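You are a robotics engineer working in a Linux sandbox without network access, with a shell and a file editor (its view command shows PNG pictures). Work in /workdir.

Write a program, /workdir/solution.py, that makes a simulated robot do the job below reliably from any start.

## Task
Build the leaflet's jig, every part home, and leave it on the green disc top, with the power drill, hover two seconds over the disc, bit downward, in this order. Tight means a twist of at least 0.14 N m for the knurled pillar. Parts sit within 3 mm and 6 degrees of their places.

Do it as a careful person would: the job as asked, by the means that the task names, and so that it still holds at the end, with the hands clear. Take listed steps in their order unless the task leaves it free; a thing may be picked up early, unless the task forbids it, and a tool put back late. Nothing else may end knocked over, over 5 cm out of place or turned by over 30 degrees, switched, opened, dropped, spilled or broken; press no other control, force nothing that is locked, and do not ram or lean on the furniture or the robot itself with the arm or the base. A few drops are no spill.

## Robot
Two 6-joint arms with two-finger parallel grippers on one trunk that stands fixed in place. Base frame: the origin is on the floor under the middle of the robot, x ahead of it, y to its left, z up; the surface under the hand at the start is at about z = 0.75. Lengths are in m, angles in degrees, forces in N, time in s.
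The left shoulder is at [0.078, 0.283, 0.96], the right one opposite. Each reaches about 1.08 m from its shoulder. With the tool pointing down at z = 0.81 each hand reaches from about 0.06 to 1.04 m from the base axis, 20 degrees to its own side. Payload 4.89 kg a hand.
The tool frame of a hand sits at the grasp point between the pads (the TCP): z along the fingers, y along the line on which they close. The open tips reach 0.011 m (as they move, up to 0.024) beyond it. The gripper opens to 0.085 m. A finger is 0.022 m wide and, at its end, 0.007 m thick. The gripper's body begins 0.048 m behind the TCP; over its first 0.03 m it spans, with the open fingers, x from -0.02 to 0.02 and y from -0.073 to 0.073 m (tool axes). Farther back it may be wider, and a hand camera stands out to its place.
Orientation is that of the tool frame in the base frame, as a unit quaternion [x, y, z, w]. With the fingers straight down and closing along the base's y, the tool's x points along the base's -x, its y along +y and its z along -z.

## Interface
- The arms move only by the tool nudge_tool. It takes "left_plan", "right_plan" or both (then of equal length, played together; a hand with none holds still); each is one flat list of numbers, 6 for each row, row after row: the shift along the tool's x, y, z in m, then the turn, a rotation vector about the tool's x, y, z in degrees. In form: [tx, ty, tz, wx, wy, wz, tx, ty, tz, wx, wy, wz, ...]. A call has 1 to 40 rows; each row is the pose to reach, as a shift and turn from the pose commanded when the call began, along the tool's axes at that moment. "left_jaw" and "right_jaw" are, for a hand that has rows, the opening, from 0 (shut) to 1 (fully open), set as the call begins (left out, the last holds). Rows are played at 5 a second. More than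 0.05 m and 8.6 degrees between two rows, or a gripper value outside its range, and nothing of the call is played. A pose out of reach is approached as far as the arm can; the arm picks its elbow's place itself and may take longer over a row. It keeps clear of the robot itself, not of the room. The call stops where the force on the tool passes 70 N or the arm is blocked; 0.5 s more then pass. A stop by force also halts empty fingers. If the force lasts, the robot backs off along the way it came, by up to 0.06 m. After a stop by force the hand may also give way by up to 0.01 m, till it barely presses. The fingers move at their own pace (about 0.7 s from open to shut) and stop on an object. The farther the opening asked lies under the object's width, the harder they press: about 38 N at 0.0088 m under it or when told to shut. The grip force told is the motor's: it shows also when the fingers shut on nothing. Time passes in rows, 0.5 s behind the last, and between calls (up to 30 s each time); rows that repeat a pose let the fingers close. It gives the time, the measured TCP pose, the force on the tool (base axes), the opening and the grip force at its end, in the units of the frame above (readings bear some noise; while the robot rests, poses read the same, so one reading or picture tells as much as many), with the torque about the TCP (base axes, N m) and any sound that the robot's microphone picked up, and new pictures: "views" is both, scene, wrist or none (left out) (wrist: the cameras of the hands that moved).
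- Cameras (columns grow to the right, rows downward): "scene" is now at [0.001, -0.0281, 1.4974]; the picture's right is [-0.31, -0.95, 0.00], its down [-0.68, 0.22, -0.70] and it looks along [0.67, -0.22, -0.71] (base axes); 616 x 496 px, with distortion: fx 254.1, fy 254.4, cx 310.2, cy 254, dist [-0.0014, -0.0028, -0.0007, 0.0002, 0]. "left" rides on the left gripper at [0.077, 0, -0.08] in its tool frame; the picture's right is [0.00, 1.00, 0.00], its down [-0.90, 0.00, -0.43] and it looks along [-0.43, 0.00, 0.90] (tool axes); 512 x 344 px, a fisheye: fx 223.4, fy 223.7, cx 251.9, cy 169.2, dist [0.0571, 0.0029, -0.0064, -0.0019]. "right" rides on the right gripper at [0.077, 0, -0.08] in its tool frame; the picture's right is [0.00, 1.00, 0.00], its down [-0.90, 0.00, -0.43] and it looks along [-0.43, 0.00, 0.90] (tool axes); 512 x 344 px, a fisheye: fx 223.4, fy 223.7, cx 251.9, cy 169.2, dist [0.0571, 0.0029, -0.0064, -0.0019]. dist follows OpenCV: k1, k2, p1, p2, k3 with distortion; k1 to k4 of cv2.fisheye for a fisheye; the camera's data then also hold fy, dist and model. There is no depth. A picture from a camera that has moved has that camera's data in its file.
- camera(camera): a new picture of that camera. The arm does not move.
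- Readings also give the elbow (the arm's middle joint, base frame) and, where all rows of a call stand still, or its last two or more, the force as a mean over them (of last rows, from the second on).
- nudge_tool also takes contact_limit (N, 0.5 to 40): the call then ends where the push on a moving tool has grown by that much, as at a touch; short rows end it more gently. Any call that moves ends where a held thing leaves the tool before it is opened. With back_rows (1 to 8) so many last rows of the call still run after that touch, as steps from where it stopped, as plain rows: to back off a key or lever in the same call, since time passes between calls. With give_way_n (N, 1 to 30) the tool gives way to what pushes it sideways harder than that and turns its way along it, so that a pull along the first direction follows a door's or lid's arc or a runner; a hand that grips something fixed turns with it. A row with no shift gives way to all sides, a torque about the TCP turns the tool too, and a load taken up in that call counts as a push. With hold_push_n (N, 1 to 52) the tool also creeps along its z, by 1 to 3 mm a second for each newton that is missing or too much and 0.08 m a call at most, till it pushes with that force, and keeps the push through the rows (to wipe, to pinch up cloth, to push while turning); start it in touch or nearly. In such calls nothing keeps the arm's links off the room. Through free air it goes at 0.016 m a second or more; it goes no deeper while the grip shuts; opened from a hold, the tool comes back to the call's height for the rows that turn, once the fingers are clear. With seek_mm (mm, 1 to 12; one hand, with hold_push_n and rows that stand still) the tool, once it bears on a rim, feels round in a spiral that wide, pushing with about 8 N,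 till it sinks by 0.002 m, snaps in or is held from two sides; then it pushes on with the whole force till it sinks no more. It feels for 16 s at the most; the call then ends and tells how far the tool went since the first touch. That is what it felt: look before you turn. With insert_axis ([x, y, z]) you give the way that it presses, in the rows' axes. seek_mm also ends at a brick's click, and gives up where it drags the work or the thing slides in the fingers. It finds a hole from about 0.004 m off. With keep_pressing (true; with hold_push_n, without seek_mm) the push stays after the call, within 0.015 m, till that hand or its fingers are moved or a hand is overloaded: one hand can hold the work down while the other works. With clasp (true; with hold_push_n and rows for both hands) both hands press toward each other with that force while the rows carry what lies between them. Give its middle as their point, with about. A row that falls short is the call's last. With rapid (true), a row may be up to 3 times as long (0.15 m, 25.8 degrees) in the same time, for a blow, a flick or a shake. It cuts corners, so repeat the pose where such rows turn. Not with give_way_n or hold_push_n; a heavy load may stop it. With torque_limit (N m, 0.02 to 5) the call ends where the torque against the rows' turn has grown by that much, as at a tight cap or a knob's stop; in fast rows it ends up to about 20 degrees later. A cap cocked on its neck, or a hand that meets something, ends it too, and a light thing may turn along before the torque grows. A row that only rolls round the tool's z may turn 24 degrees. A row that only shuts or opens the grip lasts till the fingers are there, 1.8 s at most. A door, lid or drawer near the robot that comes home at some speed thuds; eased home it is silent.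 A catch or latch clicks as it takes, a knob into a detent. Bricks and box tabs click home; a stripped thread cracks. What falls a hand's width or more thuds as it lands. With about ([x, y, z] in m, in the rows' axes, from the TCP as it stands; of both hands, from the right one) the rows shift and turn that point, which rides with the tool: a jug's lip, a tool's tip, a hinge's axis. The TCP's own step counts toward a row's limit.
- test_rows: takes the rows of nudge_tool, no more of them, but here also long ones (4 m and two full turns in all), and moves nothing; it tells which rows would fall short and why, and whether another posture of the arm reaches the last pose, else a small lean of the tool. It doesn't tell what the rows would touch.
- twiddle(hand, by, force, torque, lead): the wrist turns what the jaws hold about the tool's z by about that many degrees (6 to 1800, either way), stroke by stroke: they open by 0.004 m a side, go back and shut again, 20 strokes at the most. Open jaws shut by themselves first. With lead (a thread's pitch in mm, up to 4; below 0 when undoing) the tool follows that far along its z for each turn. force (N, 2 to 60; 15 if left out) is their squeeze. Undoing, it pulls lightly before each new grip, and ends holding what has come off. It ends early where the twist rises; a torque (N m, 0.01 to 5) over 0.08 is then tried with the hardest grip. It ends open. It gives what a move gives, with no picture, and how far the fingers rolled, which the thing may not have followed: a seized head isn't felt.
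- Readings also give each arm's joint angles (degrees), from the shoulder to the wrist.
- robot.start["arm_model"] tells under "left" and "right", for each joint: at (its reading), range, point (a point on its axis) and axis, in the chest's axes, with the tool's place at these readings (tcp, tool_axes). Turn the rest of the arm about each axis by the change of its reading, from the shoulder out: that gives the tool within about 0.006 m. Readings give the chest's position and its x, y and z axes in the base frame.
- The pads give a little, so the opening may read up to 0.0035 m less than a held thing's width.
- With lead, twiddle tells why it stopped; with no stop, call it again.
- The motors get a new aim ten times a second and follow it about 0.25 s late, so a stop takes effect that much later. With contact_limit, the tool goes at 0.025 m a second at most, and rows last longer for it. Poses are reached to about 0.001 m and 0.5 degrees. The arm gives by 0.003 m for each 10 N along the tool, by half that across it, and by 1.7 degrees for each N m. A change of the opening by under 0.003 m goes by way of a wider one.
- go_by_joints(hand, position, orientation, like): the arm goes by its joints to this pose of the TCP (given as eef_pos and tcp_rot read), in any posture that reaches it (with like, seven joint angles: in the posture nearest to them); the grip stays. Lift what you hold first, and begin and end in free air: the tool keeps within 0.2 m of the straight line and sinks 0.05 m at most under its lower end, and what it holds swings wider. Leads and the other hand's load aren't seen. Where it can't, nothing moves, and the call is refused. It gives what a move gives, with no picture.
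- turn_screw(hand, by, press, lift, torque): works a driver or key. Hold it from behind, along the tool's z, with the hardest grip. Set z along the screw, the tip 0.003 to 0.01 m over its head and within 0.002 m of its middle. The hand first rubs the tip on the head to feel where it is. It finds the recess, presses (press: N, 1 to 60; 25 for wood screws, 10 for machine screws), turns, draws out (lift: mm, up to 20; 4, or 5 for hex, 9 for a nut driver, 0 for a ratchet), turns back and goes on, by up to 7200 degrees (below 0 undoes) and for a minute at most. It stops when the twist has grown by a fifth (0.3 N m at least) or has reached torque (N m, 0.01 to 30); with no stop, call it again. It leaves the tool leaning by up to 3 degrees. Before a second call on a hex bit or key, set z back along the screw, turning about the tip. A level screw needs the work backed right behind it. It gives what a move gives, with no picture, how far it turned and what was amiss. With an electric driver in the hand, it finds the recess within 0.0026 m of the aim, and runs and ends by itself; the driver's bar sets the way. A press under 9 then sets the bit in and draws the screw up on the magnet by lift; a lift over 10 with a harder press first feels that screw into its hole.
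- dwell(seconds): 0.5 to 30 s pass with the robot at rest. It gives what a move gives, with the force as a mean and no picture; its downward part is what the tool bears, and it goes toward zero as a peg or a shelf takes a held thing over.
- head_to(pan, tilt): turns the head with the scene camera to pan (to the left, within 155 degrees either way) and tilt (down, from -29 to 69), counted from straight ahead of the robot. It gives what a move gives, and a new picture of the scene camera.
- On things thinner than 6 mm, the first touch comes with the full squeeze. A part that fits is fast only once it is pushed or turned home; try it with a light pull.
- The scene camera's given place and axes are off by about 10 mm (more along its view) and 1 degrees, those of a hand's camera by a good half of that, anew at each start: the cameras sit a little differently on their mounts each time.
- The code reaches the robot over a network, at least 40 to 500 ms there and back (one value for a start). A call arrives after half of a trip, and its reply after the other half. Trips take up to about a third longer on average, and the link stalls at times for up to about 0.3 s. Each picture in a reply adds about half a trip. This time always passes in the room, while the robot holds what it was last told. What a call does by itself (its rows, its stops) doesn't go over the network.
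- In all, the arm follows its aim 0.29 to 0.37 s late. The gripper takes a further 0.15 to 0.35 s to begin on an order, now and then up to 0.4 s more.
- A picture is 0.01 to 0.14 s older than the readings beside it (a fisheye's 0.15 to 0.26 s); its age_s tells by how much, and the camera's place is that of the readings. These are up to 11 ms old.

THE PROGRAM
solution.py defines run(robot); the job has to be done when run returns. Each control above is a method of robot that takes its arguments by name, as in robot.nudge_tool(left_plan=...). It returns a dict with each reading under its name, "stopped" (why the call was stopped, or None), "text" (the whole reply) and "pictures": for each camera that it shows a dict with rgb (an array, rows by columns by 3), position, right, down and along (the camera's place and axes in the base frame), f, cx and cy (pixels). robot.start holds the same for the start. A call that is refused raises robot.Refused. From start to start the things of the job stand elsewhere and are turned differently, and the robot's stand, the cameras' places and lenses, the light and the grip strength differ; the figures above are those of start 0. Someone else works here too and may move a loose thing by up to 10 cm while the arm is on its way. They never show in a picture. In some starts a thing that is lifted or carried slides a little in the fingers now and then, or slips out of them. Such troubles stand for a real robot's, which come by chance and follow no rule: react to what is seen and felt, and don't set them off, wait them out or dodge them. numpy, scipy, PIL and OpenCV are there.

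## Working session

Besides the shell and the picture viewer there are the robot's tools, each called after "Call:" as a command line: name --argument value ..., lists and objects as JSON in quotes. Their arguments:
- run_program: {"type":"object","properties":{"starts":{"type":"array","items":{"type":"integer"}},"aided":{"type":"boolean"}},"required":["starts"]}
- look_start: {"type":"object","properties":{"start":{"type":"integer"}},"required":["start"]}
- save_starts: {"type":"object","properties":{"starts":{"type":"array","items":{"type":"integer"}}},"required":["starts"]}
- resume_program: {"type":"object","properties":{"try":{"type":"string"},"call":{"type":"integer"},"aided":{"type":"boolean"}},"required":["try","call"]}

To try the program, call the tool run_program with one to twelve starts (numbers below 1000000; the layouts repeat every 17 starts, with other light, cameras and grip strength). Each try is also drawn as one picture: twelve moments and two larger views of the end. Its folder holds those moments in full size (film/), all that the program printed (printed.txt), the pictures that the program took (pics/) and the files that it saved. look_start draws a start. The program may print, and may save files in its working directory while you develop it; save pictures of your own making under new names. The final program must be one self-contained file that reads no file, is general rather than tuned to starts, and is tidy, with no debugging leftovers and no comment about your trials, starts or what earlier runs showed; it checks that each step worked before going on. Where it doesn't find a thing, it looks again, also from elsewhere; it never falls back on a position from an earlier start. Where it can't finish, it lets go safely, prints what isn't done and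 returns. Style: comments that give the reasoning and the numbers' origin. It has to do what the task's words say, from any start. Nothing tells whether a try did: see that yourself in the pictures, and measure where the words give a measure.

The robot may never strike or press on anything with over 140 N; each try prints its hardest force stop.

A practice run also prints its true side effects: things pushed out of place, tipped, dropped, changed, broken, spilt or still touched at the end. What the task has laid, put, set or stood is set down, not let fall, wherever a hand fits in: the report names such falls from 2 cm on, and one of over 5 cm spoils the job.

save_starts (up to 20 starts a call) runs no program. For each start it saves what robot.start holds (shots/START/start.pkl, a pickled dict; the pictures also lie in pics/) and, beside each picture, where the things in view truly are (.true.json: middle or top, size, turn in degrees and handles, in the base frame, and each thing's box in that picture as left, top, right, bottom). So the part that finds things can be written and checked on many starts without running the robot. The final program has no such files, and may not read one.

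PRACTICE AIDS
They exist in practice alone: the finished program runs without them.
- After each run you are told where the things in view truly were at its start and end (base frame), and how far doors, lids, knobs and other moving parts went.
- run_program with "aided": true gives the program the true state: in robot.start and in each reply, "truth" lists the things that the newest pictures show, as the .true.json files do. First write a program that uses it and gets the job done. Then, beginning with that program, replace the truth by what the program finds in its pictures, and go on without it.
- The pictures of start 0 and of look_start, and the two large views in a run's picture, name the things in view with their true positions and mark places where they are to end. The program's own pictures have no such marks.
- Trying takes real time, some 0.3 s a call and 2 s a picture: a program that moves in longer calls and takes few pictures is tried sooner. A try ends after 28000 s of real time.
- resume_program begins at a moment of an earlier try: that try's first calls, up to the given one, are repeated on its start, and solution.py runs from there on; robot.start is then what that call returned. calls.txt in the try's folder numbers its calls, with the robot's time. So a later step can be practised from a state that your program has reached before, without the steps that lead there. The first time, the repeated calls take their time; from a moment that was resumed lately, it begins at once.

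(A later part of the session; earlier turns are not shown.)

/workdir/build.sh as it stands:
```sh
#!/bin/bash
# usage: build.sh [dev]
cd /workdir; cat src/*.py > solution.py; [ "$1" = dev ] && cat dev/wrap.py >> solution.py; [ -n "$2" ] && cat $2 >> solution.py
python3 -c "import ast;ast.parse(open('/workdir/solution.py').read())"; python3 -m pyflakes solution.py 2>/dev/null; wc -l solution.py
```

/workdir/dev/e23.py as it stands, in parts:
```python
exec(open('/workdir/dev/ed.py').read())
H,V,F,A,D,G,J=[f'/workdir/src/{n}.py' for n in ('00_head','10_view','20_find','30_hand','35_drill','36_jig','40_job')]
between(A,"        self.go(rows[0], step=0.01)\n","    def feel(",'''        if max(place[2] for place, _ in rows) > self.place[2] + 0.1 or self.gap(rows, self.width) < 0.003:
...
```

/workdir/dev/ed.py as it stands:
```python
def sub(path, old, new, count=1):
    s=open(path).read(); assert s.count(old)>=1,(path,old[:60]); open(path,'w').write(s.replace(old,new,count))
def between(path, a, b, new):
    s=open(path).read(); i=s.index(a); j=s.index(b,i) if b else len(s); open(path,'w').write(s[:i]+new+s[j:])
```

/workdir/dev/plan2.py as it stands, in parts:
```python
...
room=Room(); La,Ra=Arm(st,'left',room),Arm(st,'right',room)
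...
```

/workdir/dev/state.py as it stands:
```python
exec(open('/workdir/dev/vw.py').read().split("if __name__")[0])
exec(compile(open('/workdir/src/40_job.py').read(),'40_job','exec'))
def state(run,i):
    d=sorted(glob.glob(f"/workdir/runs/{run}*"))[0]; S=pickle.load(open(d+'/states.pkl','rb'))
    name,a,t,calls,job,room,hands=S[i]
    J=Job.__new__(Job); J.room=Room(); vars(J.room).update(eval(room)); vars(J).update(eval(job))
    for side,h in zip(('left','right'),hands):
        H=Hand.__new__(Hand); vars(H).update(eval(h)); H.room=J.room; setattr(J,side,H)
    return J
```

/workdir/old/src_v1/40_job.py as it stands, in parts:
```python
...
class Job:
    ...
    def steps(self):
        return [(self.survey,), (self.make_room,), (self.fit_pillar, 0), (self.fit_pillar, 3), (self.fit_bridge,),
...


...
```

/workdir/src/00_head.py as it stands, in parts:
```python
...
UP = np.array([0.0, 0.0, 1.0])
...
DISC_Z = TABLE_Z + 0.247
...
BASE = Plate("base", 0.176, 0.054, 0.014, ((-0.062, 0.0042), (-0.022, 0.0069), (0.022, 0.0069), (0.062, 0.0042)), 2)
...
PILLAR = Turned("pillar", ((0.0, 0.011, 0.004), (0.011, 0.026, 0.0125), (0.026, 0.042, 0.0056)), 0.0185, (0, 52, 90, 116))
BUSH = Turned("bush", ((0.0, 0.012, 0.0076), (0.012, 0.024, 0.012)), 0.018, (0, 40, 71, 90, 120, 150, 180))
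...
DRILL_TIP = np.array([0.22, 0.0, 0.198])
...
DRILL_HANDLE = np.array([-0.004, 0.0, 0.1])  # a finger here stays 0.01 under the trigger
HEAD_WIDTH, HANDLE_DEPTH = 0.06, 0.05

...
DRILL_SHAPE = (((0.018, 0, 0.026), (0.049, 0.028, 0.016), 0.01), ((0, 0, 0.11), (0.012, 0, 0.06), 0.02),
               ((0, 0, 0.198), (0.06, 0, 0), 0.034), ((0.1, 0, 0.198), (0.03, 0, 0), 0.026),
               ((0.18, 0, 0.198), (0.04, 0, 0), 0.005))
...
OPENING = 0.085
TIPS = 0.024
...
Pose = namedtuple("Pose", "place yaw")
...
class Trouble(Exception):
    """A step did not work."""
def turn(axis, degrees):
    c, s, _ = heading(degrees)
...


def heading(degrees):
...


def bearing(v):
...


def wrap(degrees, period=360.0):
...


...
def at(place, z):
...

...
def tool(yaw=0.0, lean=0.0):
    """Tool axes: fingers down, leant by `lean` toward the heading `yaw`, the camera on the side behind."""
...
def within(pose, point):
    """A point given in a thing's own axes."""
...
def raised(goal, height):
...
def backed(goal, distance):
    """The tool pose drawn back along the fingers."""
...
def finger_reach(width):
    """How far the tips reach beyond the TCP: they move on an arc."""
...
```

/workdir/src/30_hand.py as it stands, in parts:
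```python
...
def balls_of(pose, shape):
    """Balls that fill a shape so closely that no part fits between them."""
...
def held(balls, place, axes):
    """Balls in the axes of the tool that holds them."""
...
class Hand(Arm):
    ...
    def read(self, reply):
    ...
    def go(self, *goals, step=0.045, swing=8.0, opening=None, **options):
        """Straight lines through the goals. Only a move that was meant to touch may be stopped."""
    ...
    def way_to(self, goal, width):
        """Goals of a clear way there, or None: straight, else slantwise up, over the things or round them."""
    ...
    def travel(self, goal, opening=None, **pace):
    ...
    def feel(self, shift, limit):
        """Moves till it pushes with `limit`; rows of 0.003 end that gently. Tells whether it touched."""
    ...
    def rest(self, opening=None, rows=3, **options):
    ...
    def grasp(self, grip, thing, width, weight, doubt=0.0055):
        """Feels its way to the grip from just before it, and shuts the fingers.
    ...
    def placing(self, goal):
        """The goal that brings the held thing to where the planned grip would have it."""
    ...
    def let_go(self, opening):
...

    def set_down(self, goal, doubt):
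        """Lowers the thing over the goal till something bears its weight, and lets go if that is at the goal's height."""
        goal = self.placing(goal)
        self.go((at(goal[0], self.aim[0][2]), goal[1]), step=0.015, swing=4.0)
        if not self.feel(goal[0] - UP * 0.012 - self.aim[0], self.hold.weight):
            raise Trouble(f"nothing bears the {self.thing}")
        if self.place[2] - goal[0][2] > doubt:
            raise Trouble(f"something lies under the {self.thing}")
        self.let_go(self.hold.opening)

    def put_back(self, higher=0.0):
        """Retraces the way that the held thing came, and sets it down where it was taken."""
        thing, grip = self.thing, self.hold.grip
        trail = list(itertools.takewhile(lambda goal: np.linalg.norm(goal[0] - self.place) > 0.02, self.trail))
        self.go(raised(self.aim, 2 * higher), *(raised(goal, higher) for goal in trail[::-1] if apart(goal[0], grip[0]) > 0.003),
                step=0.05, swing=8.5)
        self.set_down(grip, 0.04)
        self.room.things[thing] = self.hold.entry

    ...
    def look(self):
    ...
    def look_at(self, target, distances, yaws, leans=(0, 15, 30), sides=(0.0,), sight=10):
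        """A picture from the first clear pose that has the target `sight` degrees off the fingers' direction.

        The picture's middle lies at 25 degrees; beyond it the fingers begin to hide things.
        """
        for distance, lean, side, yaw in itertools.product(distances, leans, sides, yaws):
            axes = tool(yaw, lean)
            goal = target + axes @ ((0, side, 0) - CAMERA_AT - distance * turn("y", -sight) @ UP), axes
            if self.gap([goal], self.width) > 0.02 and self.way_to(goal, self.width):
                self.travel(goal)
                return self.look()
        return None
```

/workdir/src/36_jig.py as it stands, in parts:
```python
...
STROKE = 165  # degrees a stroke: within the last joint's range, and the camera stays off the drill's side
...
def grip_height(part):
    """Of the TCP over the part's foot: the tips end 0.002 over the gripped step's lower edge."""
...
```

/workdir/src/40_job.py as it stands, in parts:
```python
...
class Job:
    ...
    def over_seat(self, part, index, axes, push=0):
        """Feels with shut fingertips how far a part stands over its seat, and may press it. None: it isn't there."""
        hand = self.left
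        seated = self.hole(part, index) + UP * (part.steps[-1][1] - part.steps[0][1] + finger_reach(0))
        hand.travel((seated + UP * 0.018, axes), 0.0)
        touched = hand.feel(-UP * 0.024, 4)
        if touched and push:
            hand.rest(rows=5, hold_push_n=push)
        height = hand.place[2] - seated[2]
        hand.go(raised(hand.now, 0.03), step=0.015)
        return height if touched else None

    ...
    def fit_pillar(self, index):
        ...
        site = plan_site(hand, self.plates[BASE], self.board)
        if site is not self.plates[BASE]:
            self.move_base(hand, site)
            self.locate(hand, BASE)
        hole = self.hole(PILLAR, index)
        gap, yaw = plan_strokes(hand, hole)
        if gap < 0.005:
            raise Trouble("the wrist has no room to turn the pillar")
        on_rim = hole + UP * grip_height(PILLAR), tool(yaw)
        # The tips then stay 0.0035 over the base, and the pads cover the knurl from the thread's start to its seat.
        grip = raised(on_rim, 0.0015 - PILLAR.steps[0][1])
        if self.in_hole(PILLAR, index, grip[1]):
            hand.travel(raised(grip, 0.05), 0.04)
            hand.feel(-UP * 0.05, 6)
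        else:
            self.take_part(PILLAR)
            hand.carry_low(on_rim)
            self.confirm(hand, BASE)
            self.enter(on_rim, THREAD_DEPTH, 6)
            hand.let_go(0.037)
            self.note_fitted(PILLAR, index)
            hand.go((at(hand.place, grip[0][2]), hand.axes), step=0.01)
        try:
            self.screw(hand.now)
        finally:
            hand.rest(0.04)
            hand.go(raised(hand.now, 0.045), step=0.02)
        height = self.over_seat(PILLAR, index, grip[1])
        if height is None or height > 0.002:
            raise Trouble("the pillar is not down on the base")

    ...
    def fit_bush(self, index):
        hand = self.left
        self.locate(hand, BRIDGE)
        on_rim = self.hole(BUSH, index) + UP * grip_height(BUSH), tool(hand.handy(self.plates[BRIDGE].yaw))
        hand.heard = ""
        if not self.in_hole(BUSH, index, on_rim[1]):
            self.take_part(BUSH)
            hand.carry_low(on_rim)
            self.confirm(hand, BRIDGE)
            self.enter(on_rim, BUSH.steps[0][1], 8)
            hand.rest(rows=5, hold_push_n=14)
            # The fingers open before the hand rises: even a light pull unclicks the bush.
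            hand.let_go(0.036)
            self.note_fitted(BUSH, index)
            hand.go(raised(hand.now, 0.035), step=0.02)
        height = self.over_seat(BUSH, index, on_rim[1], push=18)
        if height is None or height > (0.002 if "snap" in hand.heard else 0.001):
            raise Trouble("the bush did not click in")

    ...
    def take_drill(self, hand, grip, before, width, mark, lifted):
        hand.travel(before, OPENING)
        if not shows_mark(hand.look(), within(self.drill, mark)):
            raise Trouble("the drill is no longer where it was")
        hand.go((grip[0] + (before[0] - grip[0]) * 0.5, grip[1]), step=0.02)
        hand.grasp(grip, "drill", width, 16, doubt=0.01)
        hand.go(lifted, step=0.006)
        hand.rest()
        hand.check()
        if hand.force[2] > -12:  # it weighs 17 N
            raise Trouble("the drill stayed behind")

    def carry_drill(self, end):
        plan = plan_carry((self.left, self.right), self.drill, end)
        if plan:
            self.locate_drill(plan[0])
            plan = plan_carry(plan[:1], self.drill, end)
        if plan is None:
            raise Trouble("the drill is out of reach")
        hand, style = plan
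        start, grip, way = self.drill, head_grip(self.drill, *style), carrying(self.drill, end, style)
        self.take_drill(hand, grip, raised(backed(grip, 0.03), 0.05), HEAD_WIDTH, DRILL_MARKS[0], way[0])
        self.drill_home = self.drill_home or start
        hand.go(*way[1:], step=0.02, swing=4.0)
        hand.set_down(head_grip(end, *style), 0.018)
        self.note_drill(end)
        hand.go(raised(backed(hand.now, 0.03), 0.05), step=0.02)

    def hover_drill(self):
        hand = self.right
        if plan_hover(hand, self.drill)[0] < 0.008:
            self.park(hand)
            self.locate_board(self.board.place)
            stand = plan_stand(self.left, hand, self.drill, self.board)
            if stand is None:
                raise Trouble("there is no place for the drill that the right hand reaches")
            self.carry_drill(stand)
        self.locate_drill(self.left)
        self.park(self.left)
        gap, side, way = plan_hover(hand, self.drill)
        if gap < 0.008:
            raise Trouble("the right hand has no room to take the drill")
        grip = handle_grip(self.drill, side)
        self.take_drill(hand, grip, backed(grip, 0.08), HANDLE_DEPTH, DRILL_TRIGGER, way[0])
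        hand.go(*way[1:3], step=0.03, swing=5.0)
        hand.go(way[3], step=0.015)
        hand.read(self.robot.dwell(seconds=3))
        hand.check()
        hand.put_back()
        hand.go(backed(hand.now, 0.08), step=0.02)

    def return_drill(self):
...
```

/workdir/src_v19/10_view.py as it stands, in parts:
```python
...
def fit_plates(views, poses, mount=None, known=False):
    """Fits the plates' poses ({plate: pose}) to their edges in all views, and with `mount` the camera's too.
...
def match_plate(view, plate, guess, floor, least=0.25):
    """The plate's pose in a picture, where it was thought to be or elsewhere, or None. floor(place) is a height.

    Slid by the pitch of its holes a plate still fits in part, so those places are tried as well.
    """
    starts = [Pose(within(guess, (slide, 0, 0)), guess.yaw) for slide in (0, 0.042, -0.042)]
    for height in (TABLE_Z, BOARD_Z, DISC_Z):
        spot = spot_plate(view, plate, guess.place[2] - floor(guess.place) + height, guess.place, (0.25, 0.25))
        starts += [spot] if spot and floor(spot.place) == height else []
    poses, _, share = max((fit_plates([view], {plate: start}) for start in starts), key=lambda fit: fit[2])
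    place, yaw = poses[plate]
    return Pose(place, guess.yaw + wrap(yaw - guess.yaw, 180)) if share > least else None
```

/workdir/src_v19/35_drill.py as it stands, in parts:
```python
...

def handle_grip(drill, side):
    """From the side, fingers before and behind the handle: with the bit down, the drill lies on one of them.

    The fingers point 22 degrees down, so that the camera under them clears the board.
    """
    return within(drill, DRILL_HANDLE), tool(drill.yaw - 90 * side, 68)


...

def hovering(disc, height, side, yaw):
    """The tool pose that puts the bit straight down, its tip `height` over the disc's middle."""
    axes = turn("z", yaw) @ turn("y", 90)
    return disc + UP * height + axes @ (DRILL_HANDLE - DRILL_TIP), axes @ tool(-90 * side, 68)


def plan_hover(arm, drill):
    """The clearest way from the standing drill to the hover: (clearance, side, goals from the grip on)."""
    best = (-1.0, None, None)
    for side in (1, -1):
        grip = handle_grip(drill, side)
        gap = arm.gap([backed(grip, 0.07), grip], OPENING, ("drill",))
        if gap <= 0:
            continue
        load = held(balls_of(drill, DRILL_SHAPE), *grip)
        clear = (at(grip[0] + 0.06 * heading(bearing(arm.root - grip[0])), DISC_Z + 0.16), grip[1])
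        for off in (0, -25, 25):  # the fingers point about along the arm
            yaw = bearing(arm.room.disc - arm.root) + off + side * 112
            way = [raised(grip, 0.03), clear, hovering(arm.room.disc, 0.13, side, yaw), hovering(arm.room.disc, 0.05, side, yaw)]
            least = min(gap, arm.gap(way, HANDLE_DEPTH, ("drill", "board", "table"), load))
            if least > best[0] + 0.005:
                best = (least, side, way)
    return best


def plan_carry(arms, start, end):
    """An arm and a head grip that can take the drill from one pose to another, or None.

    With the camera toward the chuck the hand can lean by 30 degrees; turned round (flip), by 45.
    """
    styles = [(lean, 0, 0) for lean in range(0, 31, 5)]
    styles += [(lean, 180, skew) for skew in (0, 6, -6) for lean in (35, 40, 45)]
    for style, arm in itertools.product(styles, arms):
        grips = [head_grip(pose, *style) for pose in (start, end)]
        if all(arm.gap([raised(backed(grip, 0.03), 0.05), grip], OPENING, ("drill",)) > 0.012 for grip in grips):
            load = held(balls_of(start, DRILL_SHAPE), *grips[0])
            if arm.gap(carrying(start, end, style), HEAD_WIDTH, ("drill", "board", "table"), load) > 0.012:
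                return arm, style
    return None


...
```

View /workdir/pics/m.png

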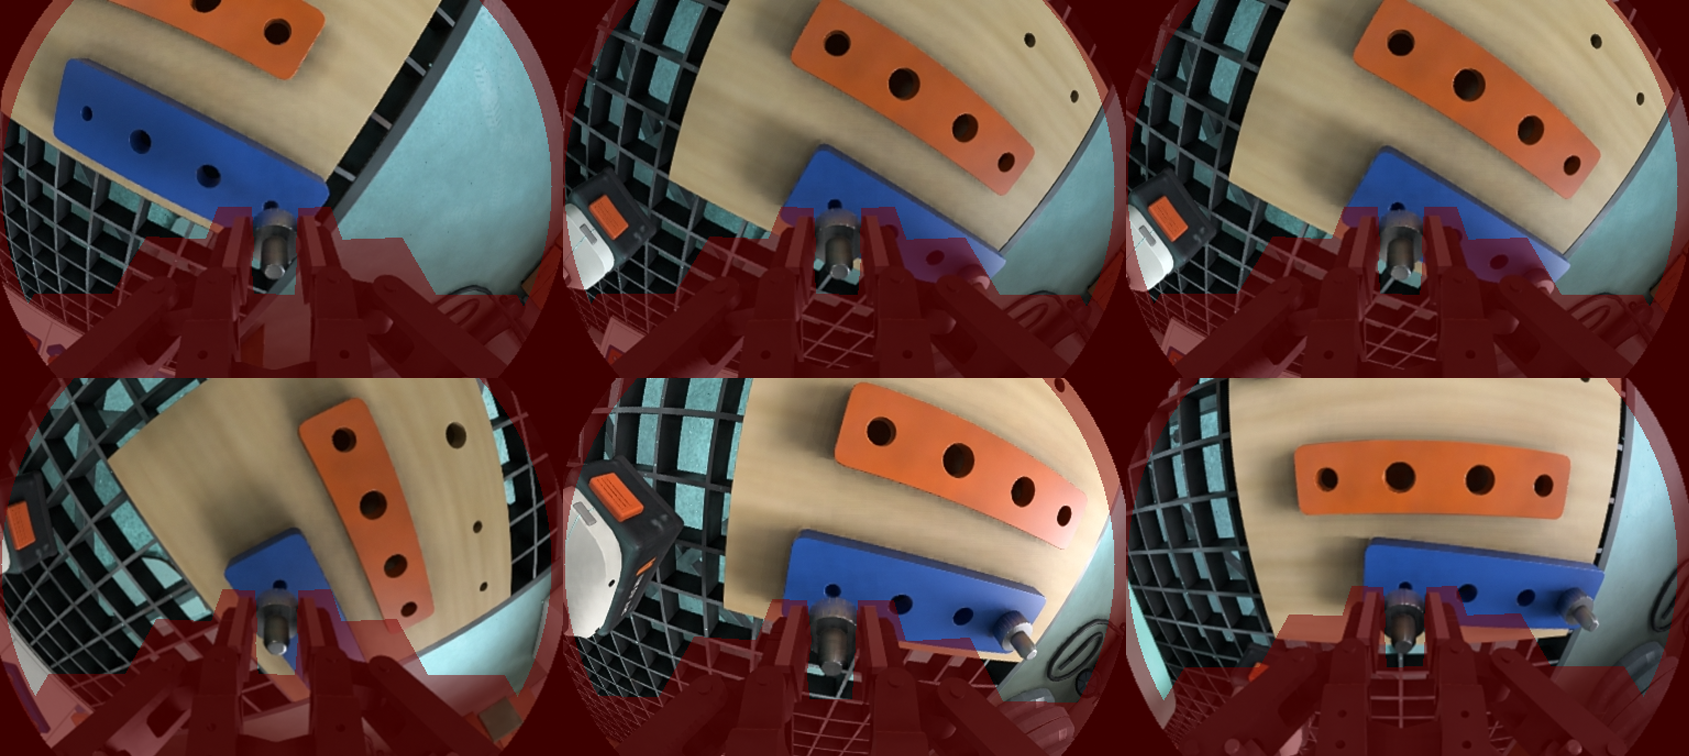

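```bash
cd /workdir && cp -r src src_v20 && cat > dev/e24.py <<'E'
exec(open('/workdir/dev/ed.py').read())
H,V,A,D,G,J=(f'/workdir/src/{n}.py' for n in('00_head','10_view','30_hand','35_drill','36_jig','40_job'))
sub(H,"HEAD_WIDTH, HANDLE_DEPTH = 0.06, 0.05","HEAD_WIDTH, HANDLE_DEPTH = 0.06, 0.046\nHANDLE_SLANT = 7  # the handle leans toward the chuck; pads that don't match that would tip the drill")
sub(D,"return within(drill, DRILL_HANDLE), tool(drill.yaw - 90 * side, 68)",
      'return within(drill, DRILL_HANDLE), turn("z", drill.yaw) @ turn("y", pitch + HANDLE_SLANT) @ tool(-90 * side, 68)')
sub(D,"def handle_grip(drill, side):","def handle_grip(drill, side, pitch=0):")
between(D,"def hovering(","def plan_carry(",'''def plan_hover(arm, drill):
    """The clearest way from the standing drill to the hover: (clearance, side, goals from the grip on).

    On the way the drill only yaws and pitches: leant sideways, it could slide out past the fingertips.
    """
    best = (-1.0, None, None)
    for side in (1, -1):
        grip = handle_grip(drill, side)
        gap = arm.gap([backed(grip, 0.07), grip], OPENING, ("drill",))
        if gap <= 0:
            continue
        load = held(balls_of(drill, DRILL_SHAPE), *grip)
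        clear = at(grip[0] + 0.06 * heading(bearing(arm.root - grip[0])), DISC_Z + 0.16)
        for off in (0, -25, 25):  # the fingers point about along the arm
            yaw = bearing(arm.room.disc - arm.root) + off + side * 112
            over = arm.room.disc + UP * 0.13 + turn("z", yaw) @ turn("y", 90) @ (DRILL_HANDLE - DRILL_TIP)
            way = [raised(grip, 0.03)]
            way += [(clear + (over - clear) * t, handle_grip(Pose(clear, drill.yaw + wrap(yaw - drill.yaw) * t), side, 90 * t)[1])
                    for t in np.linspace(0, 1, 4)]
            way.append(raised(way[-1], -0.08))  # the tip is then 0.05 over the disc's middle
            least = min(gap, arm.gap(way, HANDLE_DEPTH, ("drill", "board", "table"), load))
            if least > best[0] + 0.005:
                best = (least, side, way)
    return best


''')
between(A,"    def set_down(","    def put_back(",'''    def set_down(self, goal, doubt):
        """Lowers the thing over the goal till something bears its weight, and lets go if that is at the goal's height."""
        goal, weight = self.placing(goal), self.hold.weight
        self.go((at(goal[0], self.aim[0][2]), goal[1]), step=0.015, swing=4.0)
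        if not self.feel(goal[0] - UP * (0.011 + 0.0003 * weight) - self.aim[0], weight):  # the arm gives 0.3 mm a newton
            raise Trouble(f"nothing bears the {self.thing}")
        slid = self.place[2] - goal[0][2]
        if slid > doubt:
            raise Trouble(f"something lies under the {self.thing}")
        if slid > 0.004:  # it settles between loosened fingers, which go back to where they are known to come free
            self.let_go(self.width + 0.008)
            self.feel(-UP * slid, 8)
        self.let_go(self.hold.opening)

''')
sub(A,'''            if self.gap([goal], self.width) > 0.02 and self.way_to(goal, self.width):
                self.travel(goal)
''','''            if self.gap([goal], OPENING) > 0.02 and self.way_to(goal, self.width):
                self.travel(goal)
                if self.width < 0.065:  # the fingers would hide the picture's middle
                    self.rest(OPENING)
''')
sub(V,'''    poses, _, share = max((fit_plates([view], {plate: start}) for start in starts), key=lambda fit: fit[2])
''','''    fits = [fit_plates([view], {plate: start}) for start in starts]
    poses, _, share = max(fits, key=lambda fit: fit[2] * (1.25 if fit is fits[0] else 1))
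''')
sub(V,"so those places are tried as well.","so those places are tried as well. Where its\n    ends are hidden they fit equally, so the place where it was counts for a quarter more.")
sub(J,'''        on_rim = hole + UP * grip_height(PILLAR), tool(yaw)
        # The tips then stay 0.0035 over the base, and the pads cover the knurl from the thread's start to its seat.
        grip = raised(on_rim, 0.0015 - PILLAR.steps[0][1])
''','''        # The pillar is brought with the camera over the base, for the last look.
        outward = bearing(hole - self.plates[BASE].place)
        seeing = min(np.arange(yaw, yaw - STROKE, -15), key=lambda y: max(abs(wrap(y - outward)), 60))
        on_rim = hole + UP * grip_height(PILLAR), tool(seeing)
        # The tips then stay 0.0035 over the base, and the pads cover the knurl from the thread's start to its seat.
        grip = on_rim[0] + UP * (0.0015 - PILLAR.steps[0][1]), tool(yaw)
''')
sub(J,"hand.go((at(hand.place, grip[0][2]), hand.axes), step=0.01)","hand.go((at(hand.place, grip[0][2]), grip[1]), step=0.01)")
sub(J,"part.steps[0][1] + finger_reach(0))","part.steps[0][1] + TIPS)")
sub(J,"if height is None or height > 0.002:","if height is None or height > 0.0015:")
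sub(J,'''        height = self.over_seat(BUSH, index, on_rim[1], push=18)
        if height is None or height > (0.002 if "snap" in hand.heard else 0.001):''','''        height = self.over_seat(BUSH, index, on_rim[1], push=18)  # pressed so, the fingertips give by 0.001
        if height is None or height > (0.001 if "snap" in hand.heard else 0.0):''')
sub(J,'''hand.grasp(grip, "drill", width, 16, doubt=0.01)''','''hand.grasp(grip, "drill", width, 22, doubt=0.01)  # set down with more than its weight, its foot comes flat''')
sub(J,'''    def carry_drill(self, end):''','''    def leave_drill(self, hand, away):
        """Draws the open hand away. If the drill hangs on a finger, the hand goes lower and tries again."""
        place = hand.place
        for lower in (0.005, 0.01, 0.015):
            if hand.force[2] > -6 and not hand.go((hand.aim[0] + away, hand.aim[1]), step=0.02, contact_limit=6):
                return
            hand.go((place - UP * lower, hand.axes), step=0.005)
            hand.rest()
        raise Trouble("the fingers don't come free of the drill")

    def carry_drill(self, end):''')
sub(J,"        hand.go(raised(backed(hand.now, 0.03), 0.05), step=0.02)\n","        self.leave_drill(hand, UP * 0.05 - hand.axes[:, 2] * 0.03)\n")
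sub(J,'''        hand.go(*way[1:3], step=0.03, swing=5.0)
        hand.go(way[3], step=0.015)''','''        hand.go(*way[1:-1], step=0.03, swing=5.0)
        hand.go(way[-1], step=0.015)''')
sub(J,'''        hand.put_back()
        hand.go(backed(hand.now, 0.08), step=0.02)
''','''        hand.put_back(0.015)
        self.leave_drill(hand, -hand.axes[:, 2] * 0.08)
''')
E
python3 dev/e24.py && ./build.sh dev && cat dev/plan2.py && (time python3 dev/plan2.py) 2>&1 | tail -30
```

```text
1841 solution.py
exec(open('/workdir/dev/data.py').read())
from layouts import layout
st=pickle.load(open('/workdir/shots/0/start.pkl','rb'))
room=Room(); La,Ra=Arm(st,'left',room),Arm(st,'right',room)
for i in range(17):
    T=layout(i); b=np.array(T['jig base'][0]['centre']); D=T['power drill'][0]
    room.disc=at(T['round green disc'][0]['centre'],DISC_Z); d=Pose(at(D['centre'],TABLE_Z),D['yaw'])
    board=Pose(at(b+[-0.075,0,0],BOARD_Z),0)
    room.things={'board':(board,BOARD_SHAPE)}
    t0=time.time(); s=plan_stand(La,Ra,d,board)
    if s is None: print(i,'none'); continue
    a,style=plan_carry((La,Ra),d,s); h=plan_hover(Ra,s)
    print(i,(s.place-board.place)[:2].round(3),round(s.yaw),a.side,style,'hover gap %.3f side %d'%h[:2],'direct %.3f'%plan_hover(Ra,d)[0],'links %.3f'%room.gap(Ra.posture(*handle_grip(s,h[1]))[1]),[round(Ra.posture(*g)[0]) for g in h[2]],round(time.time()-t0,1))
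0 [-0.029  0.046] 151 left (0, 0, 0) hover gap 0.017 side 1 direct -1.000 links 0.050 [-15, -15, -43, -71, -95, -95] 0.9
1 [-0.033  0.041] 131 left (20, 0, 0) hover gap 0.036 side 1 direct -1.000 links 0.041 [-7, -7, -39, -70, -95, -95] 1.0
2 [-0.03   0.044] 144 left (25, 0, 0) hover gap 0.036 side 1 direct -1.000 links 0.050 [-14, -15, -43, -71, -95, -95] 1.1
3 [-0.033  0.042] 133 left (0, 0, 0) hover gap 0.036 side 1 direct -1.000 links 0.049 [-7, -7, -39, -70, -95, -95] 1.1
4 [-0.031  0.043] 140 right (25, 0, 0) hover gap 0.029 side 1 direct -1.000 links 0.038 [-15, -16, -44, -71, -95, -95] 1.0
5 [-0.031  0.044] 142 left (35, 180, 0) hover gap 0.036 side 1 direct -1.000 links 0.050 [-14, -15, -43, -71, -95, -95] 1.0
6 [-0.032  0.042] 136 left (0, 0, 0) hover gap 0.036 side 1 direct -1.000 links 0.049 [-7, -7, -39, -70, -95, -95] 0.9
7 [-0.001 -0.037] -86 right (30, 0, 0) hover gap 0.036 side -1 direct -1.000 links 0.053 [23, 23, 45, 69, 97, 97] 2.1
8 [-0.034  0.041] 127 left (35, 180, 0) hover gap 0.036 side 1 direct -1.000 links 0.049 [-7, -7, -39, -70, -95, -95] 1.0
9 [-0.033  0.042] 133 left (20, 0, 0) hover gap 0.036 side 1 direct -1.000 links 0.047 [-7, -7, -39, -70, -95, -95] 1.0
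10 [-0.033  0.042] 133 left (15, 0, 0) hover gap 0.036 side 1 direct -1.000 links 0.049 [-7, -7, -39, -70, -95, -95] 0.9
11 [-0.03   0.046] 148 left (10, 0, 0) hover gap 0.021 side 1 direct -1.000 links 0.050 [-14, -15, -43, -71, -95, -95] 0.9
12 [-0.03   0.045] 147 left (15, 0, 0) hover gap 0.021 side 1 direct -1.000 links 0.046 [-15, -15, -44, -71, -95, -95] 0.9
13 [-0.032  0.042] 135 left (15, 0, 0) hover gap 0.036 side 1 direct -1.000 links 0.049 [-7, -7, -38, -70, -95, -95] 0.8
14 [-0.03   0.045] 146 left (0, 0, 0) hover gap 0.029 side 1 direct -1.000 links 0.050 [-14, -15, -43, -71, -95, -95] 0.8
15 [-0.03   0.045] 147 left (10, 0, 0) hover gap 0.023 side 1 direct -1.000 links 0.050 [-15, -15, -43, -71, -95, -95] 0.9
16 [-0.032  0.042] 136 left (15, 0, 0) hover gap 0.036 side 1 direct -1.000 links 0.049 [-7, -7, -39, -70, -95, -95] 0.9

real	0m19.399s
user	0m18.181s
sys	0m0.321s
```

Call:
run_program --starts '[31,38,5,12]' --aided true

```text
start 31: the program ran to its end; ended at 790 s after 333 calls; force stops 0; side effects: none; picture: runs/021_start31/film.png
truly, at the start (base frame, m): green disc top top [0.831, -0.414, 0.997], turned 0.0 degrees; jig base middle [0.815, 0.26, 0.777], turned -90.0 degrees; jig bridge middle [0.732, 0.26, 0.776], turned -90.0 degrees; knurled pillar middle [0.655, 0.355, 0.78], turned 0.0 degrees; drill bush middle [0.573, 0.27, 0.762], turned 156.0 degrees; knurled pillar middle [0.655, 0.295, 0.78], turned 0.0 degrees; drill bush middle [0.581, 0.127, 0.762], turned 143.0 degrees; power drill middle [0.856, 0.017, 0.888], turned 147.0 degrees; round green disc middle [0.832, -0.414, 0.888], turned 0.0 degrees
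truly, at the end (base frame, m): green disc top top [0.831, -0.414, 0.997], turned 0.0 degrees; jig base middle [0.842, -0.495, 1.004], turned 1.0 degrees; jig bridge middle [0.842, -0.496, 1.032], turned 1.0 degrees; drill bush middle [0.82, -0.496, 1.038], turned 114.0 degrees; knurled pillar middle [0.78, -0.496, 1.022], turned -171.0 degrees; drill bush middle [0.864, -0.495, 1.038], turned 159.0 degrees; power drill middle [0.85, 0.023, 0.888], turned 146.0 degrees; round green disc middle [0.832, -0.414, 0.888], turned 0.0 degrees
truly, parts that move: drill chuck turns from 0 (shut) to 360 (open) degrees: 0 at the start, 0 to 0 on the way, 0 at the end; drill torque collar turns from 0 (shut) to 240 (open) degrees: 240 at the start, 240 to 240 on the way, 240 at the end; drill speed switch slides from 0 (shut) to 12 (open) mm: 0 at the start, 0 to 0 on the way, 0 at the end; drill trigger slides from 0 (shut) to 9 (open) mm: -0 at the start, -0 to -0 on the way, -0 at the end; battery release button turns from 0 (shut) to 12 (open) degrees: -0 at the start, -0 to -0 on the way, -0 at the end; drill direction switch slides from -5 (shut) to 5 (open) mm: 5 at the start, 5 to 5 on the way, 5 at the end
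fit bridge: the bridge is no longer where it was
fit bush: the bush 2 slipped out of the fingers

start 38: the program ran to its end; ended at 806 s after 351 calls; force stops 0; side effects: none; picture: runs/021_start38/film.png
truly, at the start (base frame, m): green disc top top [0.811, -0.526, 0.997], turned -2.0 degrees; jig base middle [0.815, 0.11, 0.777], turned -90.0 degrees; jig bridge middle [0.732, 0.11, 0.776], turned -90.0 degrees; knurled pillar middle [0.616, -0.095, 0.771], turned -62.0 degrees; drill bush middle [0.585, 0.076, 0.762], turned -20.0 degrees; knurled pillar middle [0.536, 0.203, 0.771], turned 114.0 degrees; drill bush middle [0.655, 0.015, 0.77], turned 0.0 degrees; power drill middle [0.968, -0.051, 0.888], turned 165.0 degrees; round green disc middle [0.812, -0.526, 0.888], turned -2.0 degrees
truly, at the end (base frame, m): green disc top top [0.811, -0.526, 0.997], turned -2.0 degrees; jig base middle [0.813, -0.625, 1.004], turned 171.0 degrees; jig bridge middle [0.813, -0.624, 1.032], turned 171.0 degrees; knurled pillar middle [0.752, -0.615, 1.022], turned 77.0 degrees; drill bush middle [0.792, -0.621, 1.038], turned 149.0 degrees; drill bush middle [0.835, -0.628, 1.038], turned 171.0 degrees; power drill middle [0.967, -0.053, 0.888], turned 165.0 degrees; round green disc middle [0.812, -0.526, 0.888], turned -2.0 degrees
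truly, parts that move: drill chuck turns from 0 (shut) to 360 (open) degrees: 0 at the start, 0 to 0 on the way, 0 at the end; drill torque collar turns from 0 (shut) to 240 (open) degrees: 240 at the start, 240 to 240 on the way, 240 at the end; drill speed switch slides from 0 (shut) to 12 (open) mm: 0 at the start, 0 to 0 on the way, 0 at the end; drill trigger slides from 0 (shut) to 9 (open) mm: -0 at the start, -0 to -0 on the way, -0 at the end; battery release button turns from 0 (shut) to 12 (open) degrees: -0 at the start, -0 to -0 on the way, -0 at the end; drill direction switch slides from -5 (shut) to 5 (open) mm: 5 at the start, 5 to 5 on the way, 5 at the end
fit bridge: there is no room to grip the bridge

start 5: the program ran to its end; ended at 764 s after 329 calls; force stops 0; side effects: none; picture: runs/021_start5/film.png
truly, at the start (base frame, m): green disc top top [0.878, -0.462, 0.997], turned 2.0 degrees; jig base middle [0.865, 0.21, 0.777], turned -90.0 degrees; jig bridge middle [0.782, 0.21, 0.776], turned -90.0 degrees; knurled pillar middle [0.596, 0.313, 0.771], turned 152.0 degrees; drill bush middle [0.636, 0.18, 0.762], turned -162.0 degrees; knurled pillar middle [0.705, 0.245, 0.78], turned 0.0 degrees; drill bush middle [0.71, 0.033, 0.762], turned 155.0 degrees; power drill middle [1.03, -0.005, 0.888], turned 148.0 degrees; round green disc middle [0.878, -0.462, 0.888], turned 2.0 degrees
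truly, at the end (base frame, m): green disc top top [0.878, -0.462, 0.997], turned 2.0 degrees; jig base middle [0.872, -0.559, 1.004], turned -4.0 degrees; jig bridge middle [0.871, -0.559, 1.032], turned -3.0 degrees; drill bush middle [0.849, -0.558, 1.038], turned -160.0 degrees; knurled pillar middle [0.81, -0.555, 1.022], turned 126.0 degrees; drill bush middle [0.893, -0.561, 1.038], turned 154.0 degrees; power drill middle [1.029, -0.005, 0.888], turned 148.0 degrees; round green disc middle [0.878, -0.462, 0.888], turned 2.0 degrees
truly, parts that move: drill chuck turns from 0 (shut) to 360 (open) degrees: 0 at the start, 0 to 0 on the way, 0 at the end; drill torque collar turns from 0 (shut) to 240 (open) degrees: 240 at the start, 240 to 240 on the way, 240 at the end; drill speed switch slides from 0 (shut) to 12 (open) mm: 0 at the start, 0 to 0 on the way, 0 at the end; drill trigger slides from 0 (shut) to 9 (open) mm: -0 at the start, -0 to -0 on the way, -0 at the end; battery release button turns from 0 (shut) to 12 (open) degrees: -0 at the start, -0 to -0 on the way, -0 at the end; drill direction switch slides from -5 (shut) to 5 (open) mm: 5 at the start, 5 to 5 on the way, 5 at the end
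fit bush: the bush 2 slipped out of the fingers

start 12: the program ran to its end; ended at 783 s after 338 calls; force stops 0; side effects: none; picture: runs/021_start12/film.png
truly, at the start (base frame, m): green disc top top [0.768, -0.463, 0.997], turned 5.0 degrees; jig base middle [0.765, 0.21, 0.777], turned -90.0 degrees; jig bridge middle [0.682, 0.21, 0.776], turned -90.0 degrees; knurled pillar middle [0.503, 0.338, 0.771], turned 106.0 degrees; drill bush middle [0.605, 0.175, 0.77], turned 0.0 degrees; knurled pillar middle [0.501, 0.27, 0.771], turned -58.0 degrees; drill bush middle [0.526, 0.155, 0.762], turned 54.0 degrees; power drill middle [0.934, 0.031, 0.888], turned -176.0 degrees; round green disc middle [0.769, -0.463, 0.888], turned 5.0 degrees
truly, at the end (base frame, m): green disc top top [0.768, -0.463, 0.997], turned 5.0 degrees; jig base middle [0.777, -0.563, 1.004], turned -4.0 degrees; jig bridge middle [0.777, -0.562, 1.032], turned -4.0 degrees; drill bush middle [0.755, -0.56, 1.038], turned -26.0 degrees; knurled pillar middle [0.715, -0.558, 1.022], turned 65.0 degrees; drill bush middle [0.799, -0.564, 1.038], turned 64.0 degrees; power drill middle [0.933, 0.034, 0.888], turned -177.0 degrees; round green disc middle [0.769, -0.463, 0.888], turned 5.0 degrees
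truly, parts that move: drill chuck turns from 0 (shut) to 360 (open) degrees: 0 at the start, 0 to 0 on the way, -0 at the end; drill torque collar turns from 0 (shut) to 240 (open) degrees: 240 at the start, 240 to 240 on the way, 240 at the end; drill speed switch slides from 0 (shut) to 12 (open) mm: 0 at the start, 0 to 0 on the way, 0 at the end; drill trigger slides from 0 (shut) to 9 (open) mm: -0 at the start, -0 to -0 on the way, -0 at the end; battery release button turns from 0 (shut) to 12 (open) degrees: -0 at the start, -0 to -0 on the way, -0 at the end; drill direction switch slides from -5 (shut) to 5 (open) mm: 5 at the start, 5 to 5 on the way, 5 at the end
fit bush: the bush 1 slipped out of the fingers
fit bush: the bush 1 slipped out of the fingers
```

```bash
cd /workdir; python3 dev/q3.py | tail -4; for r in 31 38 5 12; do echo == $r; grep -E "^[0-9.]+ [rl] .*(take_drill/grasp/rest|drill/set_down/feel|put_back/set_down/feel|leave_drill)" runs/021_start$r/log.txt | sed -E 's#^[0-9.]+ ([rl]) [a-z_/]*/([a-z_]+/[a-z_]+/[a-z_]+) #\1 \2 #; s/, /,/g; s/contact_limit/cl/' | cut -c1-170|tail -10; done; grep -h "over_seat [0-9N-]" runs/021_start*/log.txt | awk '{print $2}' | tr '\n' ' '
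```

```text
021_start12 bit [-0.0277  0.0482 -0.9985] off vertical 3.2 up axis z 3.1 side axis z 0.7 up yaw 107.3 tcp in drill [-0.0047  0.0012  0.1075] w=0.0445 g=32.5
021_start31 bit [-0.0074  0.0074 -0.9999] off vertical 0.6 up axis z 0.6 side axis z 0.2 up yaw 113.5 tcp in drill [-0.0057 -0.0005  0.0987] w=0.045 g=25.7
021_start38 bit [-0.0154 -0.0053 -0.9999] off vertical 0.9 up axis z -0.1 side axis z 0.9 up yaw 102.9 tcp in drill [-0.0057  0.0023  0.0979] w=0.0452 g=43.9
021_start5 bit [-0.0257 -0.0072 -0.9996] off vertical 1.5 up axis z 0.1 side axis z 1.5 up yaw 108.6 tcp in drill [-0.0058 -0.0002  0.1004] w=0.0458 g=34.2
== 31
l take_drill/grasp/rest n=3 0.046 p=[0.8267,0.0375,0.9518] yaw=-33.1 lean=0.2 F=[-1.2,-1.7,0.3] T=[0.04,-0.05,-0.07] w=0.0583 g=26.0 
l set_down/feel/go n=13 {'cl': 22} p=[0.684,0.3301,0.9714] yaw=-48.5 lean=0.7 F=[0.3,1.7,-14.0] T=[0.1,0.01,0.06] w=0.0583 g=26.1 ["stopped in row 11 (left hand): the for
l carry_drill/leave_drill/go n=5 {'cl': 6} p=[0.6851,0.3293,1.0528] yaw=-48.4 lean=0.3 F=[0.0,0.6,0.0] T=[0.0,-0.01,0.0] w=0.0849 g=0.1 
r take_drill/grasp/rest n=3 0.032 p=[0.7114,0.3001,0.8685] yaw=41.3 lean=67.9 F=[1.2,-2.0,0.6] T=[0.02,0.02,-0.01] w=0.0453 g=26.2 
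r set_down/feel/go n=32 {'cl': 22} p=[0.7116,0.3012,0.8733] yaw=41.4 lean=68.6 F=[0.3,1.0,-11.7] T=[-0.36,-0.48,0.08] w=0.045 g=25.4 ["stopped in row 30 (right hand): the
r set_down/feel/go n=3 {'cl': 8} p=[0.7123,0.3009,0.8686] yaw=41.3 lean=68.1 F=[0.8,0.5,-0.2] T=[-0.03,0.03,0.0] w=0.0534 g=0.1 
746.7 r hover_drill/leave_drill/go n=6 {'cl': 6} p=[0.6544,0.2546,0.8977] yaw=41.3 lean=68.1 F=[0.4,0.5,-0.5] T=[0.02,-0.01,0.01] w=0.0852 g=0.1 
l take_drill/grasp/rest n=3 0.046 p=[0.6817,0.3343,0.9705] yaw=-48.0 lean=0.5 F=[-1.3,-1.0,0.3] T=[-0.03,-0.02,-0.06] w=0.0585 g=26.4 
l set_down/feel/go n=20 {'cl': 22} p=[0.8242,0.0397,0.9533] yaw=-33.5 lean=0.3 F=[-0.4,0.0,-13.6] T=[0.02,-0.03,-0.03] w=0.0585 g=26.0 ["stopped in row 18 (left hand): th
l carry_drill/leave_drill/go n=5 {'cl': 6} p=[0.8255,0.0402,1.0318] yaw=-33.5 lean=0.3 F=[-0.1,-0.3,-1.5] T=[0.01,-0.02,0.04] w=0.0854 g=0.0 
== 38
l take_drill/grasp/rest n=3 0.046 p=[0.9293,-0.0406,0.9506] yaw=-15.1 lean=29.9 F=[-0.1,0.6,0.2] T=[0.04,0.01,0.01] w=0.0585 g=43.9 
l set_down/feel/go n=13 {'cl': 22} p=[0.6766,0.1784,0.9706] yaw=-40.5 lean=30.7 F=[0.6,-1.4,-11.2] T=[-0.03,0.08,-0.05] w=0.0585 g=43.7 ["stopped in row 12 (left hand): t
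l carry_drill/leave_drill/go n=5 {'cl': 6} p=[0.6666,0.1894,1.0447] yaw=-40.4 lean=30.1 F=[0.8,-0.3,0.5] T=[-0.01,-0.01,0.01] w=0.0851 g=0.1 
r take_drill/grasp/rest n=3 0.032 p=[0.7102,0.1466,0.8682] yaw=48.9 lean=67.8 F=[0.1,-0.2,0.1] T=[-0.06,-0.07,0.06] w=0.0452 g=43.4 
r set_down/feel/go n=33 {'cl': 22} p=[0.7093,0.1482,0.8677] yaw=49.4 lean=68.5 F=[-0.7,-0.6,-12.4] T=[-0.28,-0.46,0.04] w=0.0452 g=44.3 ["stopped in row 31 (right hand): 
765.4 r hover_drill/leave_drill/go n=5 {'cl': 6} p=[0.6591,0.0925,0.8958] yaw=49.4 lean=68.1 F=[0.1,-0.8,0.6] T=[0.0,-0.05,0.0] w=0.0852 g=0.0 
r take_drill/grasp/rest n=3 0.046 p=[0.6747,0.1797,0.9716] yaw=-40.1 lean=25.1 F=[1.2,2.0,0.5] T=[-0.05,0.08,-0.06] w=0.0584 g=44.3 
r set_down/feel/go n=20 {'cl': 22} p=[0.9276,-0.0419,0.9514] yaw=-15.3 lean=25.8 F=[-0.7,-0.5,-10.5] T=[0.03,-0.06,-0.01] w=0.0584 g=43.6 ["stopped in row 19 (right hand)
r carry_drill/leave_drill/go n=5 {'cl': 6} p=[0.9174,-0.0384,1.0291] yaw=-15.4 lean=24.8 F=[-0.1,0.2,-0.9] T=[-0.05,0.0,0.03] w=0.0852 g=0.0 
== 5
l take_drill/grasp/rest n=3 0.046 p=[0.9964,0.0164,0.9513] yaw=-212.9 lean=35.1 F=[-0.8,-0.7,0.1] T=[-0.02,0.0,-0.05] w=0.0583 g=33.8 
l set_down/feel/go n=13 {'cl': 22} p=[0.7268,0.2841,0.9713] yaw=-217.9 lean=35.9 F=[0.4,0.9,-13.3] T=[0.06,0.14,0.01] w=0.0583 g=34.1 ["stopped in row 12 (left hand): the
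l carry_drill/leave_drill/go n=5 {'cl': 6} p=[0.714,0.2931,1.0452] yaw=-218.0 lean=35.0 F=[-0.8,0.4,-0.5] T=[0.02,0.01,0.0] w=0.0853 g=0.1 
r take_drill/grasp/rest n=3 0.032 p=[0.7637,0.257,0.8705] yaw=52.6 lean=67.9 F=[1.2,-1.3,0.8] T=[-0.15,-0.07,-0.02] w=0.0458 g=34.1 
r set_down/feel/go n=32 {'cl': 22} p=[0.7623,0.2584,0.8726] yaw=52.7 lean=68.4 F=[-1.2,1.8,-11.9] T=[-0.13,-0.47,0.06] w=0.0442 g=33.6 ["stopped in row 30 (right hand): t
708.7 r hover_drill/leave_drill/go n=6 {'cl': 6} p=[0.7152,0.2014,0.9015] yaw=52.7 lean=68.4 F=[0.4,-0.4,-0.6] T=[0.03,0.01,-0.03] w=0.085 g=0.0 
l take_drill/grasp/rest n=3 0.046 p=[0.7206,0.2868,0.9705] yaw=-216.4 lean=34.2 F=[0.1,0.4,0.2] T=[0.0,0.04,-0.04] w=0.0586 g=33.8 
l set_down/feel/go n=20 {'cl': 22} p=[0.9935,0.0178,0.9509] yaw=-213.1 lean=35.2 F=[-1.3,0.2,-12.0] T=[0.08,0.15,-0.02] w=0.0586 g=33.8 ["stopped in row 19 (left hand): t
l carry_drill/leave_drill/go n=5 {'cl': 6} p=[0.9798,0.0249,1.0244] yaw=-213.1 lean=34.5 F=[-0.8,0.3,-0.2] T=[0.01,0.02,0.0] w=0.0848 g=0.1 
== 12
l take_drill/grasp/rest n=3 0.046 p=[0.8948,0.0293,0.951] yaw=2.9 lean=14.7 F=[0.3,-2.2,0.8] T=[0.03,-0.02,-0.02] w=0.0585 g=32.9 
l set_down/feel/go n=14 {'cl': 22} p=[0.6271,0.2799,0.9709] yaw=-33.3 lean=15.3 F=[1.0,-0.4,-13.9] T=[0.06,0.04,0.05] w=0.0585 g=32.8 ["stopped in row 13 (left hand): the
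l carry_drill/leave_drill/go n=5 {'cl': 6} p=[0.6203,0.2846,1.0488] yaw=-33.3 lean=14.8 F=[-0.7,0.2,0.4] T=[-0.01,-0.02,0.0] w=0.0853 g=0.0 
r take_drill/grasp/rest n=3 0.032 p=[0.6634,0.255,0.8725] yaw=57.2 lean=68.3 F=[1.5,-1.5,0.8] T=[-0.16,-0.03,-0.07] w=0.0455 g=32.9 
r set_down/feel/go n=31 {'cl': 22} p=[0.6617,0.2559,0.8874] yaw=57.2 lean=69.0 F=[-2.1,-0.8,-10.6] T=[-0.2,-0.49,0.02] w=0.0439 g=32.8 ["stopped in row 24 (right hand): t
r set_down/feel/go n=7 {'cl': 8} p=[0.6631,0.256,0.8696] yaw=57.3 lean=68.3 F=[-0.1,-0.7,0.4] T=[-0.04,-0.02,0.01] w=0.0516 g=0.0 
736.5 r hover_drill/leave_drill/go n=5 {'cl': 6} p=[0.6212,0.194,0.8999] yaw=57.3 lean=68.3 F=[1.0,-0.2,-0.6] T=[-0.01,0.0,0.04] w=0.0854 g=0.0 
l take_drill/grasp/rest n=3 0.046 p=[0.6253,0.2793,0.9695] yaw=-32.4 lean=14.3 F=[0.6,0.9,0.2] T=[0.06,0.0,0.03] w=0.0587 g=32.8 
l set_down/feel/go n=19 {'cl': 22} p=[0.8936,0.0294,0.95] yaw=2.7 lean=14.8 F=[-0.6,1.4,-13.1] T=[0.06,-0.01,0.09] w=0.0587 g=32.4 ["stopped in row 18 (left hand): the fo
l carry_drill/leave_drill/go n=5 {'cl': 6} p=[0.8872,0.0288,1.0283] yaw=2.7 lean=14.4 F=[-0.2,-0.4,0.0] T=[0.01,-0.02,0.0] w=0.0849 g=0.1 
0.2 0.1 -0.9 -1.0 -0.0 -0.0 -0.9 -1.1 -0.1 0.1 -1.2 -1.0 -0.1 0.1 -0.9 -0.9 
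```

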